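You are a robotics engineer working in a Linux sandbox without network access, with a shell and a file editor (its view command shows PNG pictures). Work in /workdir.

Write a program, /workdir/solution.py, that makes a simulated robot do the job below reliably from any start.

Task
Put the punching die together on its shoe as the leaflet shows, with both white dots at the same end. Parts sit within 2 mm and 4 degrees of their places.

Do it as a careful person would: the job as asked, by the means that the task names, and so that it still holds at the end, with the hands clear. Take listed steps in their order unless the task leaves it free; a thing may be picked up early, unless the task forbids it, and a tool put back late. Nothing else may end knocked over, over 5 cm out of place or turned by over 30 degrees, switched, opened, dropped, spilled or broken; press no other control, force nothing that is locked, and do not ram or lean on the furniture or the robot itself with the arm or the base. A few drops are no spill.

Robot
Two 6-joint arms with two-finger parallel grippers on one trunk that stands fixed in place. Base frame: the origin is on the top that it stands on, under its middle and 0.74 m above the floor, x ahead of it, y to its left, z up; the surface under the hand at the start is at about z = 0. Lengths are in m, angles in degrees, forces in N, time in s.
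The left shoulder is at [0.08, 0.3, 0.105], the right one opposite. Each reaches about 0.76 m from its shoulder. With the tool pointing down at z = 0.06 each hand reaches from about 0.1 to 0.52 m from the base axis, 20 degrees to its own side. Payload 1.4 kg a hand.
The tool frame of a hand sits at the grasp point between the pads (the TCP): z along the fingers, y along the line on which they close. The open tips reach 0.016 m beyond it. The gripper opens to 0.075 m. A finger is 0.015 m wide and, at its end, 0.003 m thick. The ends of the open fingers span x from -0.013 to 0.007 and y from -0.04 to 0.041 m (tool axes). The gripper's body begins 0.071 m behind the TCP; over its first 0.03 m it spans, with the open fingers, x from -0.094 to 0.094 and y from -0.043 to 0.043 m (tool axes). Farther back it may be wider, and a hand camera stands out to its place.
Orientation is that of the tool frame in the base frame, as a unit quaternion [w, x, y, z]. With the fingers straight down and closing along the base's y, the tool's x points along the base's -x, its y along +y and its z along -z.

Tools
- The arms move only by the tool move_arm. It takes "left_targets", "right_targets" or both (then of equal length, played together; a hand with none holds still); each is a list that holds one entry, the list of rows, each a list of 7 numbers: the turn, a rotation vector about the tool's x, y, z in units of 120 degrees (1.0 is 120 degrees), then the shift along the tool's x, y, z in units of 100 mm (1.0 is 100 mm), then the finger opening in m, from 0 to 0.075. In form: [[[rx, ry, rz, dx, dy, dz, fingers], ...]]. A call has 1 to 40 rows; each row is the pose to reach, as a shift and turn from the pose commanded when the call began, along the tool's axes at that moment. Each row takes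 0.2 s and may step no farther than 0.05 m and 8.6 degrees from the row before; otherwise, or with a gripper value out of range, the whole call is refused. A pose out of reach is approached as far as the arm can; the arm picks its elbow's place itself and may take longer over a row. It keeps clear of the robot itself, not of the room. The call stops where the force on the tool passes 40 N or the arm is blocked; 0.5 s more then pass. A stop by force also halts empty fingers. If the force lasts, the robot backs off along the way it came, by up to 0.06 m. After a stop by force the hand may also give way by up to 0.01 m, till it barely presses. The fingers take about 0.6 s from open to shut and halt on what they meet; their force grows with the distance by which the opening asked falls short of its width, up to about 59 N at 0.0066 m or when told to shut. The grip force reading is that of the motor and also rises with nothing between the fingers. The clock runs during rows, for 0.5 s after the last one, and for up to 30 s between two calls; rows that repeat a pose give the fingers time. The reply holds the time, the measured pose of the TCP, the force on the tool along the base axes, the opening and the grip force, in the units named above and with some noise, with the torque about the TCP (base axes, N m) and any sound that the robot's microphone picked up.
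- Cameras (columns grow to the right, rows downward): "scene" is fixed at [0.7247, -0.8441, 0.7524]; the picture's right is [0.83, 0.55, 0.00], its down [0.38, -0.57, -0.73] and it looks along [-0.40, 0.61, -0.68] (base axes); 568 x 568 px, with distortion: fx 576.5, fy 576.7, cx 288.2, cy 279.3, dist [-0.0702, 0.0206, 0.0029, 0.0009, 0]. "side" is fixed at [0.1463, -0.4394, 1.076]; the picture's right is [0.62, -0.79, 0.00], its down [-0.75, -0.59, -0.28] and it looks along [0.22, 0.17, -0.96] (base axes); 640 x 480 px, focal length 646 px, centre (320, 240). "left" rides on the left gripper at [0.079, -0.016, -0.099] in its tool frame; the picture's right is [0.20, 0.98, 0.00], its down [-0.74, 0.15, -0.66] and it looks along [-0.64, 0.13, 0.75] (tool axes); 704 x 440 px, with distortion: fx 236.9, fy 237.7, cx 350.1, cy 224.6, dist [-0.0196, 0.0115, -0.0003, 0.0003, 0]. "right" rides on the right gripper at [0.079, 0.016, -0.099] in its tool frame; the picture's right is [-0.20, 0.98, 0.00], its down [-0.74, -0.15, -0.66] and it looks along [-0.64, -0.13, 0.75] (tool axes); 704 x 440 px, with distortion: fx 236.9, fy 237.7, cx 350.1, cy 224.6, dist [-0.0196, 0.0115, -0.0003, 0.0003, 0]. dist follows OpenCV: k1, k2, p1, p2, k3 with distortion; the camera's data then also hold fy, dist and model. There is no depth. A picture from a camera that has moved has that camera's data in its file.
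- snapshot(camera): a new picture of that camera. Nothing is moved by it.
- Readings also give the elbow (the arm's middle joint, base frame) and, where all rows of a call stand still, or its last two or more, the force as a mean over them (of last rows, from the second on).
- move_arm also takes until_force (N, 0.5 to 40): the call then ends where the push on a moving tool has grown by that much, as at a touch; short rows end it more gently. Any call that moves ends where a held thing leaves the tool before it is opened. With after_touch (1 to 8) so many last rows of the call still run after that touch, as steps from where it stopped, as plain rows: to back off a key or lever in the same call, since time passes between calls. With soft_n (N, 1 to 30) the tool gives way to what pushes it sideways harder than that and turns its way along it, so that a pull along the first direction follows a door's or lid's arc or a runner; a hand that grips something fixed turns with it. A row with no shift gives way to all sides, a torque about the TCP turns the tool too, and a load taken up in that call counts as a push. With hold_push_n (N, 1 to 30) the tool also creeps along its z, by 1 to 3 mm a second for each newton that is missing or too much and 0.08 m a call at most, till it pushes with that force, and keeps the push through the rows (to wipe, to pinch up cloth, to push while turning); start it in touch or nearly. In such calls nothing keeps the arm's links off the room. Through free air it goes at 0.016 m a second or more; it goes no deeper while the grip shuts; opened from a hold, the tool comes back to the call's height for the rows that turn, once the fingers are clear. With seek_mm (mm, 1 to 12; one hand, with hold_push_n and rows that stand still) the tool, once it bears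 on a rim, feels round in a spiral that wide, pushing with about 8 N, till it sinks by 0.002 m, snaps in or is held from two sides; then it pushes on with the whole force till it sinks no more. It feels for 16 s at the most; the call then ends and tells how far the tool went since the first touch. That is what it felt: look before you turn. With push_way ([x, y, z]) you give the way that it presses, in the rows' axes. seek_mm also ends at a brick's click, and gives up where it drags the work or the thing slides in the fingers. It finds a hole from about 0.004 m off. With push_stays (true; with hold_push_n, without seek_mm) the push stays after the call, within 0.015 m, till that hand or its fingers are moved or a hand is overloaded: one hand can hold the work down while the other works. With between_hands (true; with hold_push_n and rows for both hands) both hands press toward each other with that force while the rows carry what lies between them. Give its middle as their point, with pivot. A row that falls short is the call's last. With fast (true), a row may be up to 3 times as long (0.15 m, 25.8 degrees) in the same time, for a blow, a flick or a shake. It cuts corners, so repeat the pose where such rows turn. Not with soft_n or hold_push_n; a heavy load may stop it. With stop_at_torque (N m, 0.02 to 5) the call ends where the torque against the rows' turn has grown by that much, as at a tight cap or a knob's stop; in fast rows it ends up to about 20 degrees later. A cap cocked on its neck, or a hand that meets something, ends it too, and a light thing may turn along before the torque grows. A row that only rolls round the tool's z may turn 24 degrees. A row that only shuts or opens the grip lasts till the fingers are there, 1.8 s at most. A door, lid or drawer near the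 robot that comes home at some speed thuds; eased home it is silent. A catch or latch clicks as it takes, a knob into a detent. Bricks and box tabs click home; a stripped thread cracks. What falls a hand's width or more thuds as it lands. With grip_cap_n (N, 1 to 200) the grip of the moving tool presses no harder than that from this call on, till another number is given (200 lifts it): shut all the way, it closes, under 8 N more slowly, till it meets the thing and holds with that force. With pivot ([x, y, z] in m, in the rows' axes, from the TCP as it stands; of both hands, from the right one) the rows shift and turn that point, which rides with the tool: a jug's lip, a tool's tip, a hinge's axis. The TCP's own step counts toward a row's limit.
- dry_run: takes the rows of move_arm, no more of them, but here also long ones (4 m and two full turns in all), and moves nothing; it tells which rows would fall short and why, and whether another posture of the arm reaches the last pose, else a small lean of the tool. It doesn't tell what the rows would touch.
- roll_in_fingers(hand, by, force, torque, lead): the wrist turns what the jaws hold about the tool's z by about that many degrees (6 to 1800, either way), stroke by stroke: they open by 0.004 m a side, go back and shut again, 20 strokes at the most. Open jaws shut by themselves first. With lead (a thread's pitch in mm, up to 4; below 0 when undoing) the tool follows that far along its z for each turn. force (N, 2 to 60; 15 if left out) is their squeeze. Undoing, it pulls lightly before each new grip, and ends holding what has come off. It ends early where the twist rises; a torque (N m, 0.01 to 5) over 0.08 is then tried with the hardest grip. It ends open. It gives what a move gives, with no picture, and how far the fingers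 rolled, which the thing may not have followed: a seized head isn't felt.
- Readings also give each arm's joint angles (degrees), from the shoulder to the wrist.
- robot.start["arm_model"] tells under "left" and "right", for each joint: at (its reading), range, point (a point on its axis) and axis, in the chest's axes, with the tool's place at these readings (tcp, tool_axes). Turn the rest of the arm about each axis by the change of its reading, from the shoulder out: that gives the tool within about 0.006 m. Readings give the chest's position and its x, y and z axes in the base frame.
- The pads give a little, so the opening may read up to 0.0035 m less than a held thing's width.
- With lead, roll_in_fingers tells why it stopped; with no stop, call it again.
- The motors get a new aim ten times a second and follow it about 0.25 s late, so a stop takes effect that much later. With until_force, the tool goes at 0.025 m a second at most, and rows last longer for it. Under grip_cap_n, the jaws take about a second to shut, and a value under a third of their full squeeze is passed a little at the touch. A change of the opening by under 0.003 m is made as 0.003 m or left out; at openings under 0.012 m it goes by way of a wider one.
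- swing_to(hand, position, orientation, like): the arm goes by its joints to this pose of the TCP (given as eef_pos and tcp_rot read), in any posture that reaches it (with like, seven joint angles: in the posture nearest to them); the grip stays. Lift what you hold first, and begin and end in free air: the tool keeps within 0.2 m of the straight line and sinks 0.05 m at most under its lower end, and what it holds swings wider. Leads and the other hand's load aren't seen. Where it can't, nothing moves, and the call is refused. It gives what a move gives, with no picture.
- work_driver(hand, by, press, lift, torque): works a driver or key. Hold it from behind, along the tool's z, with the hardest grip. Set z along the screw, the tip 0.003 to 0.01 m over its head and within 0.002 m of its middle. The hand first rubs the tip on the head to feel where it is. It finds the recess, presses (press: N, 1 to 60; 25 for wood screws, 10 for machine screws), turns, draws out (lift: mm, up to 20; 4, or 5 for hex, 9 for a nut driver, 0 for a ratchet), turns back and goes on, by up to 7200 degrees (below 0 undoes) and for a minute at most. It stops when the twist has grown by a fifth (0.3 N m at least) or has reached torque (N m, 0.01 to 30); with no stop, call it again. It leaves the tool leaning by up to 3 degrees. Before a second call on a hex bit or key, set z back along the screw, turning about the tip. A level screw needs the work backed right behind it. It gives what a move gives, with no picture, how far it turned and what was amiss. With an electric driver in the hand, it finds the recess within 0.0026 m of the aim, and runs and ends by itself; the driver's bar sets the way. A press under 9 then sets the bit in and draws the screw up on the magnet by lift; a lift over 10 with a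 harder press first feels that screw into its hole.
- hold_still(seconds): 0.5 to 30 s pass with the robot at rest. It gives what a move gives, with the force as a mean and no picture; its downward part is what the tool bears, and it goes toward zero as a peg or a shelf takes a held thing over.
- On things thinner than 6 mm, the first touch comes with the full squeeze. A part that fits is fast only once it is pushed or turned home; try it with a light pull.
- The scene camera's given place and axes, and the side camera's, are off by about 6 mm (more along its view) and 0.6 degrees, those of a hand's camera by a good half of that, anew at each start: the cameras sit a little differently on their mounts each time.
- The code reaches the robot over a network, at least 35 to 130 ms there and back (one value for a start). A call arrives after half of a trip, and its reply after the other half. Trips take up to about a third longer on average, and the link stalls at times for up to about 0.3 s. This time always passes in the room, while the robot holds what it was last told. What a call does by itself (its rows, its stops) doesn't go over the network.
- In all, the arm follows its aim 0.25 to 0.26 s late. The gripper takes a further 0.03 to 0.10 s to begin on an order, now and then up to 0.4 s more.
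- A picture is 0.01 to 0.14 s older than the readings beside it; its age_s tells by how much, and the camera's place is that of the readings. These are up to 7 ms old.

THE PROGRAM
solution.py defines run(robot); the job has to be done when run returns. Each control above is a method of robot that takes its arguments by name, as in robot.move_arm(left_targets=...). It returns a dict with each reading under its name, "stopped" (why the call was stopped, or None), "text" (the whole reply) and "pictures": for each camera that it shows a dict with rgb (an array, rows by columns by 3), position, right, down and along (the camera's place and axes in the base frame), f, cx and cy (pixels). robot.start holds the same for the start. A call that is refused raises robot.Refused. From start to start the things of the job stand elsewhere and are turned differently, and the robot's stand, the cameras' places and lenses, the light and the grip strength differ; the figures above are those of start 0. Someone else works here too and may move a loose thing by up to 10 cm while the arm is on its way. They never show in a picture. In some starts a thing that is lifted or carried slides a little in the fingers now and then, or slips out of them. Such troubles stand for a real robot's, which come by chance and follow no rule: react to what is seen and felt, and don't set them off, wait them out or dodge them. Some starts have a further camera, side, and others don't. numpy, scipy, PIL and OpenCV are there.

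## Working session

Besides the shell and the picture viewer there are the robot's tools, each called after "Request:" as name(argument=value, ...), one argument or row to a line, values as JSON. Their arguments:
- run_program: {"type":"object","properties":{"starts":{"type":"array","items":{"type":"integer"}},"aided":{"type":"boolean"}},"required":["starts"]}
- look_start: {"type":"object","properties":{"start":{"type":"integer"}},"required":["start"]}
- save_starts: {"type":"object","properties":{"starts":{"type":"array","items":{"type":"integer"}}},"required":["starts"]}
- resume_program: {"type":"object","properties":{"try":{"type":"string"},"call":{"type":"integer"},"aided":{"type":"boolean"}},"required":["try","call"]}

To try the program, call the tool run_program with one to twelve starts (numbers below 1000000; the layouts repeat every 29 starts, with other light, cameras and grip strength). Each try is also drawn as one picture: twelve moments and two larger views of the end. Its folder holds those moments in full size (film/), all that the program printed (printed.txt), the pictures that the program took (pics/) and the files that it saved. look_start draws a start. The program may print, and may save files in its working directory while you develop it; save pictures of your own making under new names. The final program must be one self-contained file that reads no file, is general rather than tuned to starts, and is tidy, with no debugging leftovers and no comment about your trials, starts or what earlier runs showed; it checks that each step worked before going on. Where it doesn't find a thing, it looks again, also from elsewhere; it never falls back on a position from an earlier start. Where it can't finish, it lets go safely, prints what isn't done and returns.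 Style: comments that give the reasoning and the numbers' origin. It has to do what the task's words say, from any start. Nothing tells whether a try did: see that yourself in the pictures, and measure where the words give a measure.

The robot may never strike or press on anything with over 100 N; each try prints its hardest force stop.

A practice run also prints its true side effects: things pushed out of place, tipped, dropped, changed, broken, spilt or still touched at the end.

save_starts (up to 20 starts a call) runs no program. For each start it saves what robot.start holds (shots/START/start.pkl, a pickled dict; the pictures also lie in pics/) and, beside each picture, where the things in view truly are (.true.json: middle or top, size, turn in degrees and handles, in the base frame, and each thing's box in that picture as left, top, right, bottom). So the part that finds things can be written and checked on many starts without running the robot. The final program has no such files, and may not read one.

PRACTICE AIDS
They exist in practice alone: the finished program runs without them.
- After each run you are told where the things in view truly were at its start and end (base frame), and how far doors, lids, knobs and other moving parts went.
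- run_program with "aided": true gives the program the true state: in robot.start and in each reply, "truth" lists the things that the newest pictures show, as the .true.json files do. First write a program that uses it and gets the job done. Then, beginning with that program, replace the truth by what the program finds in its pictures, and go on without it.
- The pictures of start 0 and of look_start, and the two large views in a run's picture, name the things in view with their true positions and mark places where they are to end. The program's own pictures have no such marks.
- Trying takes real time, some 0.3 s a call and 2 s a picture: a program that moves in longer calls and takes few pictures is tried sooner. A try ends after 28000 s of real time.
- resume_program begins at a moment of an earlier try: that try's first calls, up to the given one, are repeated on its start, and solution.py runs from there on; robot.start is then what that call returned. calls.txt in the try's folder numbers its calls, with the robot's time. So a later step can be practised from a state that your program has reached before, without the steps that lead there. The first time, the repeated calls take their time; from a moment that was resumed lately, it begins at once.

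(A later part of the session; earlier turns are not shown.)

```bash
cd /workdir && cat src/60_fit.py src/65_find.py
```

```text
# ---------------------------------------------------------------------------
# Measuring a thing's pose by laying its model's edges on those in pictures.
# ---------------------------------------------------------------------------

LIGHT = ((np.arange(256) / 255) ** GAMMA).astype(np.float32)
# Brightness and two colour differences; these count extra, since the wood's grain hardly shows in them.
CHANNELS = np.array([[0.33, 0.34, 0.33], [1.2, -1.2, 0], [0, 1, -1]], np.float32).T
EDGE_STEP = 2.0  # pixels between the points at which an edge is looked for
FAINT_EDGE = 3.0  # grey levels per pixel: about the strongest of the wood's grain


def spaced_along(starts, ends, step):
    """Evenly spaced points on a chain of straight pieces, with their directions."""
    lengths = norm(ends - starts)
    before = np.r_[0, np.cumsum(lengths)]
    at = np.arange(step / 2, before[-1], step)
    piece = np.searchsorted(before, at) - 1
    along = unit(ends - starts)[piece]
    return starts[piece] + along * (at - before[piece])[:, None], along


def visible_edges(thing, picture, others):
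    """Points and directions of the thing's edges that nothing known hides from the picture."""
    eye = apply(inverse(thing.pose), picture.eye)
    pixel = norm(eye - [0, 0, thing.kind.height / 2]) / picture.focal[0]
    step = max(EDGE_STEP * pixel, thing.kind.radius / 30)
    chains = [solid.edges(eye) for solid in thing.kind.solids]
    chains += [(rim, np.roll(rim, -1, 0)) for rim in thing.kind.rims if eye[2] > rim[0, 2]]
    pieces = [spaced_along(*chain, step) for chain in chains]
    owner = np.concatenate([np.full(len(piece[0]), i) for i, piece in enumerate(pieces)])
    points, along = map(np.vstack, zip(*pieces))
    seen = np.ones(len(points), bool)
    for i, solid in enumerate(thing.kind.solids):
        seen &= (owner == i) | ~solid.hides(eye, points, -0.1 * MM - 1.2 * MM * (owner.max() >= len(thing.kind.solids)))
    points, along = apply(thing.pose, points[seen]), along[seen] @ thing.pose[:3, :3].T
    seen = picture.inside(picture.project(points), 6)
    # An edge within a pixel or two of something in front of it cannot be told from that thing's.
    seen &= ~picture.gripper.hides(picture.eye, points, 0.8 * MM)
    nearer = points + unit(picture.eye - points) * 3 * pixel
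    for other in others:
        offset = other.pose[:3, 3] - picture.eye
        aside = norm(np.cross(offset, unit(thing.pose[:3, 3] - picture.eye)))
        if other is not thing and aside < other.kind.size + thing.kind.size:
            seen &= ~other.hides(picture.eye, nearer, pixel)
    return points[seen], along[seen]


def edge_frames(picture, points, along):
    pixels = picture.project(points)
    way = unit(picture.project(points + along * 1e-4) - pixels)
    return pixels, way, way[:, ::-1] * [1, -1]


def nearest_edges(picture, points, along, reach):
    """For each point the picture's edge beside it: pixel, normal and strength.

    Blur acts on the light itself, so the edge is placed in linear light and not in grey levels.
    """
    pixels, way, normal = edge_frames(picture, points, along)
    offsets = np.arange(-reach - 2, reach + 2.01, 0.5)
    grid = (pixels[:, None, None] + normal[:, None, None] * offsets[:, None, None]
            + way[:, None, None] * np.array([-1, 0, 1])[:, None])
    light = picture.sample(cv2.LUT(picture.rgb, LIGHT), grid.reshape(len(points), -1, 2))
    light = light.reshape(len(points), -1, 3, 3).mean(2)
    grey_per_light = 255 / GAMMA * (light.mean(1, keepdims=True) + 0.003) ** (1 / GAMMA - 1)
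    slope = norm(gaussian_filter1d((light * grey_per_light) @ CHANNELS, 1.2, axis=1, order=1)) * 2
    peak = np.zeros(slope.shape, bool)
    peak[:, 4:-4] = (slope[:, 4:-4] >= slope[:, 3:-5]) & (slope[:, 4:-4] > slope[:, 5:-3])
    best = np.clip(np.argmax(slope * peak * np.exp(-(offsets / reach) ** 2), 1), 1, len(offsets) - 2)
    before, top, after = (slope[np.arange(len(points)), best + i] for i in (-1, 0, 1))
    found = offsets[best] + np.clip(0.25 * (before - after) / np.minimum(before - 2 * top + after, -1e-6), -0.5, 0.5)
    return pixels + normal * found[:, None], normal, top * peak[np.arange(len(points)), best]


def agreement(picture, pixels, way):
    """For each set of pixels, how nearly the picture's slopes run across edges that lie that way."""
    smooth = cv2.GaussianBlur(picture.rgb.astype(np.float32) @ CHANNELS, (0, 0), 0.8)
    by_x, by_y = (picture.sample(cv2.Sobel(smooth, -1, *order, scale=1 / 8), pixels) for order in ((1, 0), (0, 1)))
    cosine, sine = way.astype(np.float32).T[..., None]
    across, lengthwise = norm(by_x * sine - by_y * cosine), norm(by_x * cosine + by_y * sine)
    return ((across - lengthwise) / (across + lengthwise + 5)).mean(1)


def best_shift(picture, points, along, reach):
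    """The shift in whole pixels at which the edges agree best with the picture."""
    pixels, way, _ = edge_frames(picture, *(a[::1 + len(points) // 150] for a in (points, along)))
    shifts = np.array(list(itertools.product(range(-reach, reach + 1), repeat=2)))
    return shifts[agreement(picture, pixels + shifts[:, None], way).argmax()]


def best_move(thing, moves, picture, others):
    """The thing's pose after that one of many small moves with which its edges agree best with the picture."""
    points, along = visible_edges(thing, picture, others)
    if not len(points):
        return thing.pose
    points, along = (a[::1 + len(points) // 150] for a in (points, along))
    return moves[agreement(picture, picture.project(apply(moves, points)), edge_frames(picture, points, along)[1]).argmax()] @ thing.pose


class Fit:
    """Moves things as one rigid body until their edges lie on those in the pictures.

    spread tells how far the body may be off: turns, then shifts, in the axes of the anchor.
    With search (pixels) the first picture is searched that far before the fine steps.
    Afterwards: move (to be applied to the poses), support (the share of the visible edges
    that the pictures bear out), count (of edge points) and doubt (what is left of spread).
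    """

    def __init__(self, things, pictures, spread, others=(), anchor=None, search=0, reaches=(4, 2.5, 1.5)):
        self.anchor = things[0].pose if anchor is None else anchor
        self.spread = np.r_[np.maximum(spread, 1e-6), 0.2]  # the last: outlines seem up to 0.2 pixels wider or narrower
        self.x, self.doubt = np.zeros(7), self.spread
        self.support, self.count = 0.0, 0
        for stage, reach in enumerate((search,) * (search > 0) + tuple(reaches)):
            moved = [Thing(thing.kind, self.move @ thing.pose) for thing in things]
            around = moved + [other for other in others if other not in things]
            views = []
            for picture in pictures:
                points, along = map(np.vstack, zip(*(visible_edges(thing, picture, around) for thing in moved)))
                if len(points) < 6:
                    continue
                if search and not stage:
                    pixels, _, normal = edge_frames(picture, points, along)
                    found = pixels + best_shift(picture, points, along, reach), normal, np.full(len(points), 20.0)
                    views = [(picture, apply(inverse(self.move), points), *found, np.zeros(len(points)))]
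                    break
                found = nearest_edges(picture, points, along, reach)
                middle = picture.project(moved[0].middle)
                outward = np.sign(((found[0] - middle) * found[1]).sum(1))
                views.append((picture, apply(inverse(self.move), points), *found, outward))
            if not views:
                self.support, self.count = 0.0, 0
                return
            self.settle(views, max(reach / 4, 0.35))

    @property
    def evidence(self):
        """The number of edge points borne out, beyond those that chance would give."""
        return (self.support - 0.15) * self.count

    @property
    def move(self):
        return self.move_by(self.x)

    def move_by(self, x):
        return self.anchor @ twist(x[:6]) @ inverse(self.anchor)

    def misses(self, views, x):
        move = self.move_by(x)
        return np.concatenate([((picture.project(apply(move, points)) - pixels) * normal).sum(1) + outward * x[6]
                               for picture, points, pixels, normal, _, outward in views])

    def settle(self, views, tolerance):
        strength = np.concatenate([view[4] for view in views])
        trust = strength ** 2 / (strength ** 2 + (2 * FAINT_EDGE) ** 2)
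        misses = self.misses(views, self.x)
        slopes = np.array([self.misses(views, self.x + nudge) - misses for nudge in np.eye(7) * 1e-6]).T * 1e6
        for _ in range(4):
            # Neighbouring points err alike, so each counts as if it were good to 0.7 pixels only.
            weight = trust / (1 + (misses / tolerance) ** 2) / 0.7 ** 2
            matrix = slopes.T @ (slopes * weight[:, None]) + np.diag(self.spread ** -2)
            step = -np.linalg.solve(matrix, slopes.T @ (weight * misses) + self.x / self.spread ** 2)
            self.x, misses = self.x + step, misses + slopes @ step
        self.doubt = np.sqrt(np.diag(np.linalg.inv(matrix)))
        self.support, self.count = np.mean(trust / (1 + (misses / 0.8) ** 4)), len(misses)


def best_fit(thing, poses, picture, spread, others, anchor=None, **how):
    """Fits the thing from each of these poses; gives the best support and the pose that goes with it."""
    others = [other for other in others if other is not thing]
    fits = [Fit([Thing(thing.kind, pose)], [picture], spread, others, anchor, **how) for pose in poses]
    best = int(np.argmax([fit.support for fit in fits]))
    trace("fit", f"best {best} of {len(fits)}", thing, fits[best])
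    return fits[best].support, fits[best].move @ poses[best]


def spread_of(shift_mm, height_mm=0.0, yaw_deg=0.0, lean_deg=0.0):
    return np.r_[lean_deg * DEG, lean_deg * DEG, yaw_deg * DEG, shift_mm * MM, shift_mm * MM, height_mm * MM]


# ---------------------------------------------------------------------------
# Finding things. The pictures are laid over each other at the height of a
# kind's top, where only that kind is sharp. Patches of its colour and size
# are then tried against the pictures' edges.
# ---------------------------------------------------------------------------

# Tints beside the wood, with their spreads, as read off the parts' tops in many pictures.
STEEL = (-0.1, -0.13, -0.23), (0.45, 0.05, 0.08)
BLACK = (-1.05, -0.15, -0.30), (0.3, 0.05, 0.08)
TINTS = {
    LEAFLET: ((0.3, -0.15, -0.25), (0.3, 0.05, 0.08)),
    SHOE: ((-0.58, -0.19, -0.33), (0.25, 0.04, 0.07)),
    STRIPPER: ((-0.38, -0.36, -0.48), (0.3, 0.08, 0.1)),
    TOP_PLATE: ((0.15, -0.14, -0.24), (0.35, 0.05, 0.07)),
    PILLAR: STEEL, SMALL_BUTTON: STEEL, LARGE_BUTTON: STEEL, SMALL_PUNCH: BLACK, LARGE_PUNCH: BLACK,
    COLLAR: ((-0.5, 0.17, 0.36), (0.35, 0.07, 0.16)),
    RED_SPRING: ((-0.4, 0.55, -0.13), (0.35, 0.2, 0.15)),
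    YELLOW_SPRING: ((-0.1, 0.06, 0.65), (0.35, 0.06, 0.25)),
}
PILLAR_IN_RACK = 4 * MM  # the rack's holes end this far over the bench
SURE = 0.2  # the least score of a find: its edge support times the root of its colour share; real parts reach 0.35 to 0.7


def clear_views(pictures, thing, others, count):
    """The pictures that show the thing's top largest."""
    marks = np.vstack([thing.middle, apply(thing.pose, thing.kind.points[::1 + len(thing.kind.points) // 8])])
    worth = []
    for picture in pictures:
        seen = picture.inside(picture.project(marks), 6) & ~picture.gripper.hides(picture.eye, marks, 2 * MM)
        for other in others:
            if other is not thing and other.kind.size > 0.1:
                seen &= ~other.hides(picture.eye, marks, -3 * MM)
        worth.append(seen.mean() ** 2 * abs(picture.eye[2] - thing.middle[2]) / norm(thing.middle - picture.eye) ** 3)
    return [pictures[i] for i in np.argsort(worth)[::-1][:count] if worth[i] > 0.1 * max(worth)]


def score_of(fit, colour):
    """A few edge points may fit by chance; a small part in two pictures shows about 90."""
    return fit.support * np.sqrt(colour) * min(fit.count / 70, 1)


def dot_contrast(thing, pictures):
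    """How much lighter the white dot's place is than the same place at the other end."""
    places = apply(thing.pose, DOTS[thing.kind] * np.array([[1, 1, 1], [-1, -1, 1]]))
    levels = []
    for picture in pictures:
        pixels = picture.project(places)
        seen = picture.inside(pixels, 2) & ~picture.gripper.hides(picture.eye, places, 2 * MM)
        levels.append(np.where(seen, picture.sample(picture.tints_beside_wood(), pixels[None])[0, :, 0], np.nan))
    plain = TINTS[thing.kind][0][0]
    here, there = (np.median(seen[seen == seen]) if (seen == seen).any() else None for seen in np.reshape(levels, (-1, 2)).T)
    if here is None or there is None:  # a dot is lighter than its plate by 0.8 or so
        return 0.0 if here is there else here - plain - 0.4 if there is None else plain + 0.4 - there
    return here - there


class Sweep:
    CELL, COARSE = 2 * MM, 5

    def __init__(self, pictures, low, high):
        self.pictures, self.low = pictures, np.array(low, float)
        counts = np.ceil((np.array(high) - self.low) / (self.CELL * self.COARSE)).astype(int)
        self.shape = tuple(counts * self.COARSE)
        self.knots = self.spot(np.moveaxis(np.indices(counts), 0, -1) * self.COARSE + (self.COARSE - 1) / 2)
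        self.tints = [picture.tints_beside_wood() for picture in pictures]
        self.clear = [picture.clear_of_gripper().astype(np.float32) for picture in pictures]

    def spot(self, cells):
        return self.low + np.asarray(cells) * self.CELL

    def views(self, images, z):
        """Each image as it falls on the level z, and how much its picture can tell there."""
        knots = np.dstack([self.knots, np.full(self.knots.shape[:2], z)])
        for picture, image, clear in zip(self.pictures, images, self.clear):
            pixels = picture.project(knots)
            if picture.eye[2] > z + 0.01 and picture.inside(pixels).any():
                size = (picture.eye[2] - z) / norm(knots - picture.eye) ** 3
                pixels, size = (cv2.resize(a.astype(np.float32), self.shape[::-1]) for a in (pixels, size ** 1.5))
                yield picture.sample(image, pixels), size * (picture.sample(clear, pixels) > 0.99)

    def share(self, tint, z):
        """For each cell of the level z, the share of the pictures that show that tint there."""
        mean, spread = np.float32(tint)
        alike = [np.exp(-0.25 * (((image - mean) / spread) ** 2 @ np.ones(3, np.float32))) for image in self.tints]
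        total, weights = np.zeros((2,) + self.shape, np.float32)
        for view, weight in self.views(alike, z):
            total += view * weight
            weights += weight
        return total / (weights + 0.3)

    def seen_against_wood(self, levels):
        """For each level, the cells that some picture shows in front of bare wood: they are empty."""
        woods = [cv2.erode(picture.wood(), np.ones((3, 3))) for picture in self.pictures]
        return [np.any([(view > 0.99) & (weight > 0.3) for view, weight in self.views(woods, z)], 0) for z in levels]

    @staticmethod
    def peaks(score, count, apart):
        score = score.copy()
        for _ in range(count):
            cell = np.unravel_index(score.argmax(), score.shape)
            if score[cell] < 0.1:
                return
            yield cell
            cv2.circle(score, (int(cell[1]), int(cell[0])), int(apart), 0, -1)

    def round_guesses(self, kind, foot, free):
        radius = norm(np.moveaxis(np.indices((25, 25)), 0, -1) - 12) * self.CELL
        bore = norm(kind.rims[0][0, :2]) if kind.rims else -1
        top = (radius > bore) & (radius < kind.radius - 0.5 * MM)
        around = (radius > kind.radius + 3 * MM) & (radius < kind.radius + 9 * MM)
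        score = cv2.filter2D(self.share(TINTS[kind], foot + kind.height), -1, top / top.sum() - around / around.sum()) * free
        return [(standing(*self.spot(cell), z=foot), score[cell]) for cell in self.peaks(score, 5, 8)]

    def flat_guesses(self, layers, free, turn):
        """layers: (share, low corner, high corner, width of a border that lacks the tint), in the kind's frame."""
        offsets = (np.moveaxis(np.indices((125, 125)), 0, -1) - 62) * 2 * self.CELL
        yaws = np.arange(0, turn, 5 * DEG)
        scores = np.zeros((len(yaws),) + free[::2, ::2].shape, np.float32)
        for share, low, high, border in layers:
            share = cv2.blur(share, (3, 3))[::2, ::2]
            for score, yaw in zip(scores, yaws):
                local = offsets @ spin(2, yaw)[:2, :2]
                outside = np.maximum(low - local, local - high).max(-1)
                on, beside = outside < 0, (outside > 2 * MM) & (outside < border)
                score += cv2.filter2D(share, -1, on / on.sum() - beside / beside.sum()) / len(layers)
        best = scores.max(0) * free[::2, ::2]
        return [(standing(*self.spot(np.multiply(cell, 2)), yaws[scores[:, cell[0], cell[1]].argmax()]), best[cell])
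                for cell in self.peaks(best, 3, 6)]

    def free(self, kind, others, floor):
        """The cells in which a thing could rest at that height: clear of the others, and over one if off the bench."""
        cells = self.spot(np.moveaxis(np.indices(self.shape)[:, ::2, ::2], 0, -1))
        over, under = (np.dstack([cells, np.full(cells.shape[:2], floor + z * MM)]) for z in (5, -3))
        free = np.full(cells.shape[:2], True) if floor < 0.01 else np.any([other.distance(under) < 0 for other in others], 0)
        for other in others:
            if {kind, other.kind} != {PILLAR, RACK}:
                free &= other.distance(over) > 4 * MM
        return cv2.resize(free.astype(np.float32), self.shape[::-1], interpolation=cv2.INTER_NEAREST)

    def guesses(self, kind, others, floor):
        free = self.free(kind, others, floor)
        if kind.round:
            return self.round_guesses(kind, floor, free)
        if kind is RACK:
            # It hardly differs from the bench in colour, but the pillars stand in its first two holes.
            pillars = [other.pose[:2, 3] for other in others if other.kind is PILLAR]
            first = RACK.rims[0].mean(0)[0]
            return [(standing(*a, np.arctan2(*(b - a)[::-1])) @ shift(-first), 0.5) for a, b in itertools.permutations(pillars, 2)]
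        if kind is LEAFLET:
            # A level cut through the sloping sheet is a strip, and the higher the farther back.
            front, back = LEAFLET_FACE[0], LEAFLET_FACE[2]
            cuts = [front + (back - front) * z / back[2] for z in (0.0, 0.07, 0.14)]
            return self.flat_guesses([(self.share(TINTS[kind], z), np.array([-0.21, y]), np.array([0.21, y + 0.025]), 0.025)
                                      for _, y, z in cuts], free, 2 * np.pi)
        plate = kind.solids[0]
        layer = self.share(TINTS[kind], floor + plate.high[2]), plate.low[:2], plate.high[:2], 0.014
        return [(shift(floor * UP) @ pose, score) for pose, score in self.flat_guesses([layer], free, np.pi)]

    def standing_things(self, kind, others, floor):
        """Things of that kind which the pictures may show upright at that height, each with its score."""
        for pose, colour in self.guesses(kind, others, floor):
            thing = Thing(kind, pose)
            views = clear_views(self.pictures, thing, others, 5)
            reaches = (10, 6, 4, 2.5) if kind is LEAFLET else (5, 3, 1.5)
            fit = Fit([thing], views, spread_of(4 if kind.round else 8, yaw_deg=0 if kind.round else 3), others, reaches=reaches)
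            thing.pose = fit.move @ thing.pose
            if kind in DOTS:
                if dot_contrast(thing, views[:3]) < 0:
                    thing.pose = thing.pose @ spin(2, np.pi)
                fit = Fit([thing], views, spread_of(3, yaw_deg=2), others, reaches=(3, 1.5))
                thing.pose = fit.move @ thing.pose
            yield score_of(fit, colour), thing

    def lying_things(self, kind, others, floor):
        """Likewise for a round part that has fallen over. Its colour (a punch's: its head's) tells the way it lies only if it is long."""
        head = kind.solids[0]
        corner = np.array([max((head.z1 - head.z0) / 2, 0.8 * head.r), 0.8 * head.r])
        lying = shift(-apply(kind.lying, head.centre)[0]) @ kind.lying
        layer = self.share(TINTS[kind], floor + head.r), -corner, corner, 0.014
        for pose, colour in self.flat_guesses([layer], self.free(None, others, floor), np.pi):
            pose = shift(floor * UP) @ pose
            thing = Thing(kind, pose @ lying)
            views = clear_views(self.pictures, thing, others, 4)
            if views:
                turns = np.array([-4, 0, 4] if kind is PILLAR else range(0, 360, 20)) * DEG
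                thing.pose = best_fit(thing, pose @ spin(2, turns) @ lying, views[0], spread_of(5, yaw_deg=6), others, pose, search=8)[1]
                # It may rest on something, which takes a fit in height and slope as well.
                fits = [Fit([thing], views, spread, others, shift(thing.middle), reaches=(7, 4, 2.5, 1.5))
                        for spread in (spread_of(3, 0, 4), spread_of(4, 4, 4, 5))]
                fit = fits[int(fits[1].support > fits[0].support + 0.08)]
                thing.pose = fit.move @ thing.pose
                yield score_of(fit, colour), thing

    def find(self, kinds, others):
        """One upright thing for each entry of kinds, as far as they are found. Large ones first: they hide small ones."""
        things = []
        large = [[kind] * kinds.count(kind) for kind in (LEAFLET, SHOE, STRIPPER, TOP_PLATE, PILLAR, RACK)]
        for group in large + [[kind for kind in kinds if kind.round and kind is not PILLAR]]:
            found = [one for kind in dict.fromkeys(group)
                     for one in self.standing_things(kind, others + things, PILLAR_IN_RACK * (kind is PILLAR))]
            for score, thing in sorted(found, key=lambda one: -one[0]):
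                taken = any(other.kind.round and norm(other.pose[:2, 3] - thing.pose[:2, 3]) < 0.018 for other in others + things)
                # The leaflet's print breaks up its colour, but nothing else is like it.
                if score > SURE / (2 if thing.kind is LEAFLET else 1) and thing.kind in group and not (taken and thing.kind.round):
                    group.remove(thing.kind)
                    things.append(thing)
                    if thing.kind is LEAFLET:
                        others = others + [Thing(EASEL, thing.pose)]
        return things

    def anyhow(self, kind, others):
        """All things of a kind that the pictures may show: upright or fallen, on the bench or on something flat."""
        floors = [0.0] + [PILLAR_IN_RACK] * (kind is PILLAR)
        floors += [other.pose[2, 3] + other.kind.solids[0].high[2] for other in others
                   if other.kind in (SHOE, RACK, STRIPPER, TOP_PLATE) and kind is not SHOE]
        for floor in floors:
            if self.free(kind, others, floor).any():
                found = list(self.standing_things(kind, others, floor))
                if kind.round and floor != PILLAR_IN_RACK:
                    found += self.lying_things(kind, others, floor)
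                for score, thing in found:
                    core = apply(thing.pose, np.array([solid.centre for solid in kind.solids]))
                    if all(other.distance(core).min() > 2 * MM for other in others):
                        yield score, thing
```

```bash
cd /workdir && cat src/70_plan.py
```

```text
# ---------------------------------------------------------------------------
# Planning: which hand takes a part, from where, and by which way.
# ---------------------------------------------------------------------------

# The steep pitches serve to stand up a part that has fallen over.
PITCHES, HEADINGS = np.arange(-60, 66, 5) * DEG, np.arange(0, 360, 10) * DEG

# The width that is gripped, and the fingertips' height over the part's foot (mm): low on flat parts,
# and on the others high enough to stay over whatever the part goes into.
GRIPS = {SMALL_BUTTON: (21.8, 20.5), LARGE_BUTTON: (27.6, 20.5), PILLAR: (15.9, 72), COLLAR: (28, 3), STRIPPER: (36, 2),
         RED_SPRING: (20, 12), YELLOW_SPRING: (26, 12), SMALL_PUNCH: (18, 37.5), LARGE_PUNCH: (24, 37.5), TOP_PLATE: (20, 23)}
TAKE_ROOM, RELEASE_ROOM = 14 * MM, 8 * MM  # how much wider than the part the fingers open
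OUT_OF_RACK = 45 * MM
PUNCHES = (SMALL_PUNCH, LARGE_PUNCH)

# Balls (x, y, z, radius in mm) that fill a finger, y counted outward from its pad, and the rest of the gripper.
FINGER_BALLS = np.array([(x, r, z, r) for z, r, xs in ((14.5, 1.5, (5.5, 2, -2)), (9, 2.2, (5, 0, -6)), (2, 3, (4, -4, -12)),
                                                       (-8, 4, (3, -5, -13, -21)), (-19, 6, (1, -10, -20, -30)),
                                                       (-33, 9, (-2, -20, -38)), (-53, 13, (-6, -28, -50))) for x in xs]) * MM
BODY_BALLS = np.array([(x, y, z, 12) for x in (-12, -35, -58, -81) for y in (-33, -11, 11, 33) for z in (-77, -103)]
                      + [(-44, 0, -130, 34), (-44, 0, -166, 36), (25, 0, -120, 14), (55, 0, -118, 16)]) * MM
CAMERA_BALL = np.array([86, 17, -107, 15]) * MM
# The wrist's motors and the forearm: link, place on it and radius.
LINK_BALLS = [(3, (0.04, 0, 0.074), 0.04), (3, (0.07, 0, 0.074), 0.04), (3, (0, 0, 0), 0.05)] + [
    (2, (-0.06, 0, z), 0.04) for z in (0.06, 0.12, 0.18)]

TRUNK = Kind("trunk", [rod(130, 0, 75), rod(70, 75, 900)])
ARM_FOOT = Kind("arm's foot", [Box(0.08, 0.21, 0, 0.022), rod(80, 0, 75), rod(110, 75, 150)])
WALL = Kind("wall", [Solid(list(itertools.product((-1.2, 1.2), (0, 0.2), (0, 1.0))))])
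CLUTTER_HEIGHT = 0.08  # of what else stands on the bench: tins and cartons


def over_fingertips(kind):
    """The height of a held part's top over the fingertips, which is also how far it can slide down and stay held."""
    return kind.height - GRIPS[kind][1] * MM


def pinch(spot, tips, heading, pitch):
    """The tool with its pads over a spot and the fingertips' lower corner at that height."""
    under_pad = 4 * MM * np.cos(pitch) + 5 * MM * abs(np.sin(pitch))
    return tool_pose(spot * [1, 1, 0] + (tips + under_pad)[..., None] * UP, heading, pitch) @ shift(-PAD)


def grasps(kind):
    """Tool poses in the part's frame, by pitch and heading."""
    pitch, heading = np.meshgrid(PITCHES, HEADINGS, indexing="ij")
    return pinch(np.zeros(3), GRIPS[kind][1] * MM, heading, pitch)


def loose_grasps(thing):
    """Grasps that reach farther than the proper ones and hold well enough for dragging.

    Gives tool poses, their costs, the turn that the shutting jaws give the thing, and the opening.
    """
    kind = thing.kind
    if thing.directed:
        # Anywhere along a plate, and askew by as much as the jaws' opening allows.
        along, askew = (np.arange(-70, 71, 14), range(-40, 41, 10)) if not kind.round else ([0], [0])
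        along, askew, end, pitch = np.array(list(itertools.product(along, askew, (0, 180), range(-10, 51, 5)))).T
        spots = apply(thing.pose, np.outer(along * MM, [1, 0, 0]) + kind.round * GRIPS[kind][1] * MM * UP)
        heading = np.arctan2(*thing.pose[1::-1, 2 * kind.round]) + (end + askew) * DEG
        tools = pinch(spots, apply(thing.pose, kind.points)[:, 2].min() + 2 * MM, heading, pitch * DEG)
        costs = (askew / 20) ** 2 + (along / 70) ** 2 + (pitch / 35) ** 2
        return tools, costs, askew * DEG, GRIPS[kind][0] * MM + TAKE_ROOM if kind.round else OPEN
    # Rolled jaws lift the camera off the bench, but the upper one has to stay under the part's top.
    # Should they slip, they had better push the part back than away.
    rolls, beyond = (range(-40, 41, 5), (0, 3)) if kind.squat else ([0], [0])
    heading, pitch, roll, beyond, under = np.array(list(itertools.product(
        range(0, 360, 5), range(36, 69, 2), rolls, beyond, (1.5, 3.5, 6) if kind.squat else (1.5,)))).T
    rise = kind.radius * np.tan(np.arcsin(abs(np.sin(roll * DEG)) * np.sin(pitch * DEG)))
    pads = thing.pose[:3, 3] + spin(2, heading * DEG)[:, :3, 0] * beyond[:, None] * MM + np.outer(kind.height - rise - under * MM, UP)
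    tools = tool_pose(pads, heading * DEG, pitch * DEG) @ spin(2, roll * DEG) @ shift(-PAD)
    return tools, (roll / 20) ** 2 + (3 - beyond) / 2 + (6 - under) / 3, np.zeros(len(tools)), (GRIPS[kind][0] + 2) * MM + TAKE_ROOM


def hovering(tool, kind):
    """The pose from which a part is looked at and approached: fingertips 25 mm over it, and drawn back as they lean."""
    rise = 25 * MM + over_fingertips(kind)
    back = -tool[..., :3, 2] * [1, 1, 0]
    return shift(rise * (UP + 0.7 * back)) @ tool


def same_when_turned(kind, costs):
    """Each heading's cost if the part may be turned in the ways that leave it as it was."""
    if kind.round:
        return np.broadcast_to(costs.min(-1, keepdims=True), costs.shape)
    return np.minimum(costs, np.roll(costs, len(HEADINGS) // 2, -1)) if kind is TOP_PLATE else costs


def across(only):
    """The headings that will do: all, or only the two at which the jaws close across a part's x."""
    return np.arange(len(HEADINGS)) % (len(HEADINGS) // 2 if only else 1) == 0


def within_range(q):
    return ((q > LOWEST) & (q < HIGHEST)).all(-1)


def posture_cost(q):
    """Low for a bent elbow and a wrist near its middle."""
    cost = (np.maximum(50 * DEG - q[..., 2], 0) / (25 * DEG)) ** 2 + (q[..., 4] / (45 * DEG)) ** 2 + (q[..., 5] / (120 * DEG)) ** 2
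    return np.where(within_range(q), cost, np.inf)


def pitch_cost():
    """At 10 degrees the fingertips stand right under the wrist, and the camera still looks well down."""
    return ((PITCHES[:, None] - 8 * DEG) / (25 * DEG)) ** 2


def crowding(gap):
    """The fingers need 25 mm round a part, and 50 mm leave the choice of a grasp free."""
    return np.where(gap > 0.025, np.maximum(0.05 - gap, 0) / 0.02, np.inf)


@functools.lru_cache(maxsize=None)
def surface_points(kind):
    """Points about a centimetre apart on a part's outside."""
    points = []
    for solid in kind.solids:
        low, high = solid.points.min(0), solid.points.max(0)
        levels = np.linspace(low[2], high[2], 2 + int((high[2] - low[2]) / 0.015))
        if isinstance(solid, Cylinder):
            points += [circle(solid.r, z, count=8) for z in levels]
        else:
            points.append(list(itertools.product(np.linspace(low[0], high[0], 17), (low[1], 0, high[1]), levels)))
    return np.vstack(points)


def robot_balls(arm, q, opening, loaded=False):
    """Centres (for each posture) and radii of balls that fill the gripper, the forearm and what it carries."""
    camera = CAMERA_BALL * [1, SIDE[arm.hand], 1, 1]
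    fingers = [np.c_[centres, FINGER_BALLS[:, 3]] for centres in on_both_fingers(FINGER_BALLS[:, :3], opening)]
    balls = np.vstack(fingers + [BODY_BALLS, camera])
    if loaded:
        load = surface_points(arm.held.kind)
        slid = load[load[:, 2] < MM] - (Seat.hover_for(arm.held.kind) - 15 * MM) * UP
        load = apply(arm.in_hand, np.vstack([load, slid]))
        balls = np.vstack([balls, np.c_[load, np.zeros(len(load))]])
    links = link_poses(arm.hand, q)
    centres = [apply(links[link], point)[..., None, :] for link, point, _ in LINK_BALLS]
    return (np.concatenate([apply(arm.pose_at(q), balls[:, :3])] + centres, -2),
            np.r_[balls[:, 3], [radius for _, _, radius in LINK_BALLS]])


class Bench:
    """What is known to stand on the bench, and how much room that leaves."""

    def __init__(self, arms):
        self.arms, self.things = arms, []
        self.fixed = [Thing(TRUNK, np.eye(4))] + [Thing(ARM_FOOT, standing(*arm_base(arm.hand)[:2])) for arm in arms]
        self.sweep = None

    def map_clutter(self, sweep):
        """Whatever is neither bare wood nor a known thing is kept clear of as well."""
        for leaflet in (thing for thing in self.things if thing.kind is LEAFLET):
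            # The easel has its back to a wall, and the rack is screwed down in line with that wall.
            yaw = yaw_of(leaflet.pose)
            yaw += sum(wrap(2 * (yaw_of(thing.pose) - yaw)) / 2 for thing in self.things if thing.kind is RACK)
            behind = spin(2, yaw)[:3, 1]
            # The survey has shown that the arms have 0.3 m of room round their bases.
            wall = max(*apply(leaflet.pose, EASEL.points) @ behind, *(arm_base(arm.hand) @ behind + 0.3 for arm in self.arms))
            self.fixed += [Thing(EASEL, leaflet.pose), Thing(WALL, spin(2, yaw) @ shift(0, wall))]
        bare, *above = sweep.seen_against_wood((0.0, 0.025, 0.05))
        cells = np.dstack([sweep.spot(np.moveaxis(np.indices(sweep.shape), 0, -1)), np.full(sweep.shape, 5 * MM)])
        known = np.min([thing.distance(cells) for thing in self.things + self.fixed if thing.kind is not WALL], 0) < 0.025
        # Slivers under 3 cm are what parts hide from the cameras, not things.
        clutter = cv2.morphologyEx((~(bare | np.any(above, 0) | known)).astype(np.uint8), cv2.MORPH_OPEN, np.ones((15, 15)))
        self.sweep = sweep
        self.to_clutter = cv2.distanceTransform(1 - clutter, cv2.DIST_L2, 3) * sweep.CELL

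    def beside_clutter(self, points):
        cells = np.clip(((points[..., :2] - self.sweep.low) / self.sweep.CELL).astype(int), 0, np.array(self.sweep.shape) - 1)
        return self.to_clutter[cells[..., 0], cells[..., 1]]

    def room(self, arm, q, opening, loaded=False, ignore=(), also=()):
        """For each posture, the narrowest gap between the arm and anything else, up to 2 cm."""
        centres, radii = robot_balls(arm, q, opening, loaded)
        gaps = np.minimum(centres[..., 2] - radii, 0.02)
        if self.sweep:
            gaps = np.minimum(gaps, np.maximum(self.beside_clutter(centres), centres[..., 2] - CLUTTER_HEIGHT) - radii)
        radii = np.broadcast_to(radii, gaps.shape)
        for thing in [thing for thing in self.things if thing not in ignore and thing is not arm.held] + self.fixed + list(also):
            low, high = (pick(apply(thing.pose, thing.kind.points), 0) for pick in (np.min, np.max))
            near = np.maximum(low - centres, centres - high).max(-1) < radii + 0.02
            if near.any():
                gaps[near] = np.minimum(gaps[near], thing.distance(centres[near]) - radii[near])
        gap = gaps.min(-1)
        # The arms' own links, as thick lines: those of the other arm, which is parked, and this one's upper arm.
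        for other in self.arms:
            links = link_poses(other.hand, q if other is arm else other.parked)
            chain = [links[1][..., :3, 3], links[2][..., :3, 3]]
            if other is not arm:
                chain += [links[3][:3, 3], apply(links[3], (0.07, 0, 0.074)), apply(links[5], (0, 0, 0.08)), apply(links[5], WRIST_TO_TCP)]
            for start, end in zip(chain, chain[1:]):
                start, span = start[..., None, :], (end - start)[..., None, :]
                count = -3 if other is arm else None  # the forearm may lie along the upper arm
                offsets = centres[..., :count, :] - start
                along = np.clip((offsets * span).sum(-1) / (span * span).sum(-1), 0, 1)
                thickness = 0.04 if other is arm else 0.08
                gap = np.minimum(gap, (norm(offsets - along[..., None] * span) - radii[..., :count]).min(-1) - thickness)
        return gap

    def costs(self, arm, tools, opening, usable=True, ignore=(), also=(), check=True):
        """The cost of each grasp, given the tool's poses from the lowest to the highest; infinite if it won't do."""
        q = arm.joints_at(np.array(tools))
        cost = np.where(usable, posture_cost(q).max(0), np.inf)
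        if check and np.isfinite(cost).any():
            open_ = np.isfinite(cost)
            # The fingertips are meant to come within 2 mm of what is under them, so that height is judged apart.
            lowest = self.room(arm, q[0][open_], opening, ignore=ignore, also=also)
            raised = arm.joints_at(shift(5 * MM * UP) @ tools[0][open_])
            postures = np.concatenate([np.where(np.isnan(raised), q[1][open_], raised)[None], q[1:, open_]])
            gap = self.room(arm, postures, opening, ignore=ignore, also=also).min(0)
            cost[open_] += np.where((lowest > 0.5 * MM) & (gap > 2.5 * MM), np.maximum(7 * MM - gap, 0) / (2 * MM), np.inf)
        return cost

    def table_costs(self, arm, thing, pose=None, check=True):
        """Costs of taking the thing from where it is, or of taking or leaving it at that pose (or poses, unchecked)."""
        kind, place = thing.kind, thing.pose if pose is None else pose
        tool = place[..., None, None, :, :] @ grasps(kind)
        hover = hovering(tool, kind)
        tools = [tool, shift((hover - tool)[..., :3, 3] / 2) @ tool, hover] if check else [tool, hover]
        if kind is PILLAR:
            tools.append(shift(OUT_OF_RACK * UP) @ tool)
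        there = [Thing(kind, pose)] if check and pose is not None else []
        usable = across(kind is STRIPPER or lean_of(place).max() > 45 * DEG)
        return pitch_cost() + self.costs(arm, tools, GRIPS[kind][0] * MM + TAKE_ROOM, usable, [thing] * len(there), there, check)

    def seat_costs(self, arm, thing, seat):
        """Costs of fitting the thing, and for each grasp how far over its seat it has to be let go."""
        kind = thing.kind
        tool = seat.pose @ grasps(kind)
        top = seat.hover - seat.floor
        best, drop = np.full(tool.shape[:2], np.inf), np.zeros(tool.shape[:2])
        for low in np.array([0, 4, 8, 12, 16] if seat.guide is PILLAR else [0]) * MM:
            tools = [shift(height * UP) @ tool for height in np.linspace(low, top, 4)]
            # The fitting is where the pitch matters most; and a longer slide is a little worse.
            cost = self.costs(arm, tools, GRIPS[kind][0] * MM + RELEASE_ROOM, across(kind is STRIPPER), [thing])
            cost += 2 * pitch_cost() + low / (10 * MM)
            drop[cost < best] = low
            best = np.minimum(best, cost)
        return best, drop

    def best_carry(self, kind, taking, leaving):
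        """The cheapest (cost, arm, tool in the part's frame when taken, and when left, index of the latter)."""
        total = np.array([same_when_turned(kind, a) + b for a, b in zip(taking, leaving)])
        hand, pitch, heading = np.unravel_index(total.argmin(), total.shape)
        turns = range(len(HEADINGS)) if kind.round else (0, len(HEADINGS) // 2) if kind is TOP_PLATE else (0,)
        first = min(((heading + turn) % len(HEADINGS) for turn in turns), key=lambda i: taking[hand][pitch, i])
        return Carry(total.min(), self.arms[hand], grasps(kind)[pitch, first], grasps(kind)[pitch, heading], (hand, pitch, heading))

    def gaps_round(self, thing, poses):
        """For each of these poses, the gap between the thing and its nearest neighbour."""
        feet = apply(poses, surface_points(thing.kind)[::2]) * [1, 1, 0] + 5 * MM * UP
        return np.min([other.distance(feet) for other in self.things + self.fixed if other is not thing]
                      + [self.beside_clutter(feet)], 0).min(-1)

    def free_spots(self, thing):
        """Spots of bare bench 3 cm apart, the turns that matter there, and a cost for each that grows as room runs out."""
        spots = np.array(list(itertools.product(np.arange(0.1, 0.6, 0.03), np.arange(-0.66, 0.67, 0.03))))
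        reach = np.min([norm(spots - arm_base(arm.hand)[:2]) for arm in self.arms], 0)
        spots = shift(np.c_[spots, np.zeros(len(spots))][(reach > 0.18) & (reach < 0.53)])
        yaws = HEADINGS[:1] if thing.kind.round else HEADINGS
        cost = crowding(self.gaps_round(thing, spots[:, None] @ spin(2, yaws)))
        return spots[np.isfinite(cost).any(1)], yaws, cost[np.isfinite(cost).any(1)]

    def fitting(self, thing, seat, taking=None):
        """The best carry to the seat, given the costs of taking the thing."""
        costs, drops = zip(*(self.seat_costs(arm, thing, seat) for arm in self.arms))
        carry = self.best_carry(thing.kind, np.zeros_like(costs) if taking is None else taking, costs)
        carry.drop = np.array(drops)[carry.index]
        return carry, costs

    def plan(self, thing, seat):
        """The next carry of the thing toward its seat: straight there, or to a spot from which that is easier."""
        kind = thing.kind
        taking = [self.table_costs(arm, thing) for arm in self.arms]
        best, fitting = self.fitting(thing, seat, taking)
        # A carry more is worth about 30 degrees of pitch at the seat, and more for a part that topples easily.
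        extra = 12 if kind.round and not kind.squat else 3
        least = extra + np.min(taking) + np.min(fitting)
        if best.cost <= least + 1 or not np.isfinite(least):
            return best
        # Spots are ranked by the arms' reach alone, which is quick, and only the first ones checked for room.
        spots, yaws, crowded = self.free_spots(thing)
        any_way = Thing(TOP_PLATE if kind is STRIPPER else kind, None)
        there = np.array([self.table_costs(arm, any_way, spots, False) for arm in self.arms], np.float32)
        legs = [np.array([same_when_turned(kind, cost) for cost in ends], np.float32)[:, None] for ends in (taking, fitting)]
        arrive, leave = (np.array([(np.roll(there, -turn, -1) + leg).min((0, 2, 3)) for turn in range(len(yaws))]).T for leg in legs)
        nearer = 20 + 20 * norm(spots[:, :2, 3] - seat.pose[:2, 3])[:, None]  # where even that takes a further carry
        rank = arrive + np.minimum(leave, nearer) + crowded + extra
        for _ in range(24):
            spot, turn = np.unravel_index(rank.argmin(), rank.shape)
            if not rank[spot, turn] < best.cost:
                break
            pose = spots[spot] @ spin(2, yaws[turn])
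            there = [self.table_costs(arm, thing, pose) for arm in self.arms]
            relay = self.best_carry(kind, taking, there)
            relay.cost += min(self.best_carry(kind, there, fitting).cost, nearer[spot, 0]) + crowded[spot, turn] + extra
            relay.spot = pose
            best = min(best, relay, key=lambda carry: carry.cost)
            rank[spot] = np.inf
        return best

    def choose(self, things, seat):
        """The best carry or drag for any of these things, and that thing. One that lies may be stood on either end."""
        def plans(planner):
            for thing in things:
                poses = [thing.pose]
                if thing.fallen and len(thing.kind.solids) == 1:
                    poses.append(thing.pose @ shift(thing.kind.height * UP) @ spin(0, np.pi))
                for thing.pose in poses:
                    yield planner(thing), thing, thing.pose

        for planner in (lambda thing: self.plan(thing, seat), self.plan_drag):
            best, thing, pose = min(plans(planner), key=lambda plan: plan[0].cost)
            thing.pose = pose
            if np.isfinite(best.cost):
                break
        return best, thing

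    def still_fits(self, carry, seat):
        costs, drops = self.seat_costs(carry.arm, carry.arm.held, seat)
        carry.drop = drops[carry.index[1:]]
        return costs[carry.index[1:]] < carry.cost + 3

    def spot_for(self, arm):
        """A pose close by in which the arm can leave what it holds, just as it holds it."""
        thing = arm.held
        spots, yaws, crowded = self.free_spots(thing)
        poses = spots[:, None] @ spin(2, HEADINGS)
        tools = poses @ inverse(arm.in_hand)
        tools = np.array([tools, hovering(tools, thing.kind)])
        cost = crowded + norm(spots[:, None, :3, 3] - thing.middle) / 0.15
        likely = cost + self.costs(arm, tools, 0, check=False)
        cost = cost + self.costs(arm, shift(3 * MM * UP) @ tools, arm.width + RELEASE_ROOM, likely < np.sort(likely, None)[400])
        if not np.isfinite(cost.min()):
            raise Hopeless(f"there is no place to put the {thing.kind.name} down")
        return poses[np.unravel_index(cost.argmin(), cost.shape)]

    def plan_drag(self, thing):
        """For a thing that cannot be taken where it is: a loose grasp, and a place near by to drag it to."""
        tools, costs, turns, opening = loose_grasps(thing)
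        costs = np.array([costs + self.costs(arm, [tools, hovering(tools, thing.kind)], opening) for arm in self.arms])
        hands, which = np.nonzero(np.isfinite(costs))
        if not len(hands):
            return Drag(np.inf, None, None, opening, None)
        pads = apply(tools[which], PAD)
        turned = shift(pads) @ spin(2, np.outer([0.5, 1], turns[which])) @ shift(-pads) @ thing.pose
        costs = costs[hands, which] + np.maximum(10 * MM - self.gaps_round(thing, turned).min(0), 0) / (2 * MM)
        drags = []
        for i in np.argsort(costs)[:6]:
            arm, tool = self.arms[hands[i]], tools[which[i]]
            cost, path = self.best_drag(thing, turned[1, i], arm, tool, opening)
            drags.append(Drag(costs[i] + cost, arm, inverse(thing.pose) @ tool, opening, path))
        return min(drags, key=lambda drag: drag.cost)

    def best_drag(self, thing, pose, arm, tool, opening):
        """The cost and the moves of the best straight drag for a thing that the tool holds in that pose."""
        steps, ground = np.arange(-0.12, 0.121, 0.03), Thing(thing.kind, pose).ground
        ends = np.array([(0, 0, turn * DEG, x, y, 0) for turn in range(-50, 51, 25) for x in steps for y in steps])
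        moves = ground @ twist(ends * np.linspace(0, 1, 7)[1:, None, None]) @ inverse(ground)
        gaps = self.gaps_round(thing, moves @ pose)
        # A little of its weight is taken, which keeps the fingertips off the bench.
        moves, places = shift(3 * MM * UP) @ moves, moves[-1] @ pose
        tools = np.concatenate([moves @ tool, hovering(moves[-1:] @ tool, thing.kind)])
        cost = self.costs(arm, tools, opening, gaps.min(0) > min(self.gaps_round(thing, pose) - MM, 12 * MM), [thing]) / 2
        cost += crowding(np.maximum(gaps[-1], 0.026)) + norm(ends[:, 3:]) / 0.08 + 2 * ends[:, 2] ** 2
        # A place from which it still cannot be taken counts by how near it is.
        far = 20 + 100 * np.min([norm(places[:, :2, 3] - arm_base(one.hand)[:2]) for one in self.arms], 0)
        likely = cost + np.min([self.table_costs(one, thing, places, False).min((1, 2)) for one in self.arms] + [far], 0)
        best = np.inf, None
        for i in np.argsort(likely)[:8]:
            if likely[i] < best[0]:
                taking = min([self.table_costs(one, thing, places[i]).min() for one in self.arms] + [far[i]])
                best = min(best, (cost[i] + taking, moves[:, i]), key=lambda one: one[0])
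        return best

    def way_to(self, arm, goal):
        """Postures that lead to the goal with room to spare: lifted at the shoulder as far as it takes."""
        def lifted(q, angle):
            return np.clip(q + np.array([0, -1, 0, 1, 0, 0]) * angle * DEG, LOWEST, np.maximum(HIGHEST, q))

        def folded(q):
            return np.r_[q[0], FOLDED[1:4], q[4:] / 2]

        ways = [[lifted(arm.q, a), lifted(goal, b)] for a, b in sorted(itertools.product((0, 6, 13, 22, 34), repeat=2), key=sum)]
        ways += [[lifted(arm.q, a), folded(arm.q), folded(goal), lifted(goal, b)] for a in (6, 22) for b in (6, 22)]
        best, widest = None, 0
        for way in ways:
            corners = np.array([arm.q] + way + [goal])
            q = np.vstack([np.linspace(a, b, 2 + int(abs(b - a).max() / (1.5 * DEG))) for a, b in zip(corners, corners[1:])])
            gap = self.room(arm, q, arm.width if arm.held else max(arm.width, arm.opening), arm.held is not None)
            # Near its ends a way cannot have more room than they have; from there on it wants 15 mm.
            tips = arm.pose_at(q)[:, :3, 3]
            wanted = np.minimum(15 * MM, np.minimum(*(max(gap[end] - MM, -0.02) + norm(tips - tips[end]) / 8 for end in (0, -1))))
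            spare = (gap - wanted).min() + 10 * MM
            if spare > widest:
                best, widest = corners[1:], spare
            if spare >= 10 * MM:
                break
        if best is None:
            raise Trouble(f"no free way for the {arm.hand} arm")
        return [q for q, before in zip(best, [arm.q] + list(best)) if abs(q - before).max() > 1e-6] or [goal]


Drag = collections.namedtuple("Drag", "cost arm taken opening moves")


class Carry:
    def __init__(self, cost, arm, taken, left, index):
        self.cost, self.arm, self.taken, self.left, self.index = cost, arm, taken, left, index
        self.spot = None  # where the part is set down on the bench, if it does not go to its seat
        self.drop = 0.0  # how far over its seat it is let go


class Seat:
    """A part's place on the shoe, and the entrances through which its foot has to find its way there."""

    def __init__(self, shoe, kind, x, floor, *entrances):
        self.shoe, self.kind, self.x, self.floor = shoe, kind, x * MM, floor * MM
        self.entrances = [(height * MM, guide) for height, guide in entrances]
        self.entry, self.guide = self.entrances[0]
        self.hover = self.entry + self.hover_for(kind)  # the height of the part's foot as it arrives
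        self.thing = None  # the part that has been fitted here
        self.helped = 0  # how often it had to be helped down after it was let go
        self.feet = np.array([rim.mean(0) * [1, 0, 0] for rim in kind.rims[:2]] or [np.zeros(3)])  # where it has to enter

    @staticmethod
    def hover_for(kind):
        """High enough that a part which has slid down in the fingers on its way still touches nothing."""
        return np.clip(over_fingertips(kind) + 5 * MM, 15 * MM, 35 * MM)

    @property
    def pose(self):
        return self.shoe.pose @ shift(self.x, 0, self.floor)

    def has_entered(self, thing):
        """Whether a part is upright in line with the seat, between it and the entrance."""
        offset = (thing.pose - self.pose)[:3, 3]
        return lean_of(thing.pose) < 8 * DEG and norm(offset[:2]) < 3 * MM and -4 * MM < offset[2] < self.entry - self.floor + 4 * MM

    def is_filled_by(self, thing):
        """The task allows 2 mm and 4 degrees; a picture tells a height to about 0.5 mm and a lean to 1 degree.

        A punch's head has play, which blurs its height; but a punch is either home or 7 mm proud.
        """
        proud, lean = (3.5 * MM, 4 * DEG) if self.kind in PUNCHES else (1.2 * MM, 2.5 * DEG)
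        return self.has_entered(thing) and thing.pose[2, 3] < self.floor + proud and lean_of(thing.pose) < lean


# The leaflet's steps in their order: part, place along the shoe, height of its foot when seated, and the
# height and owner of each entrance (mm). The small button, the red spring and the small punch go at the dot's end.
STEPS = [
    (SMALL_BUTTON, -25, 5, (24, SHOE)), (LARGE_BUTTON, 25, 5, (24, SHOE)),
    (PILLAR, -74, 5, (24, SHOE)), (PILLAR, 74, 5, (24, SHOE)),
    (COLLAR, -74, 24, (117, PILLAR)), (COLLAR, 74, 24, (117, PILLAR)),
    (STRIPPER, 0, 38, (117, PILLAR)),
    (RED_SPRING, -25, 46.3, (49, STRIPPER)), (YELLOW_SPRING, 25, 46.3, (49, STRIPPER)),
    (SMALL_PUNCH, -25, 38.6, (74, RED_SPRING), (46, STRIPPER)), (LARGE_PUNCH, 25, 38.6, (74, YELLOW_SPRING), (46, STRIPPER)),
    (TOP_PLATE, 0, 84.7, (117, PILLAR)),
]
```

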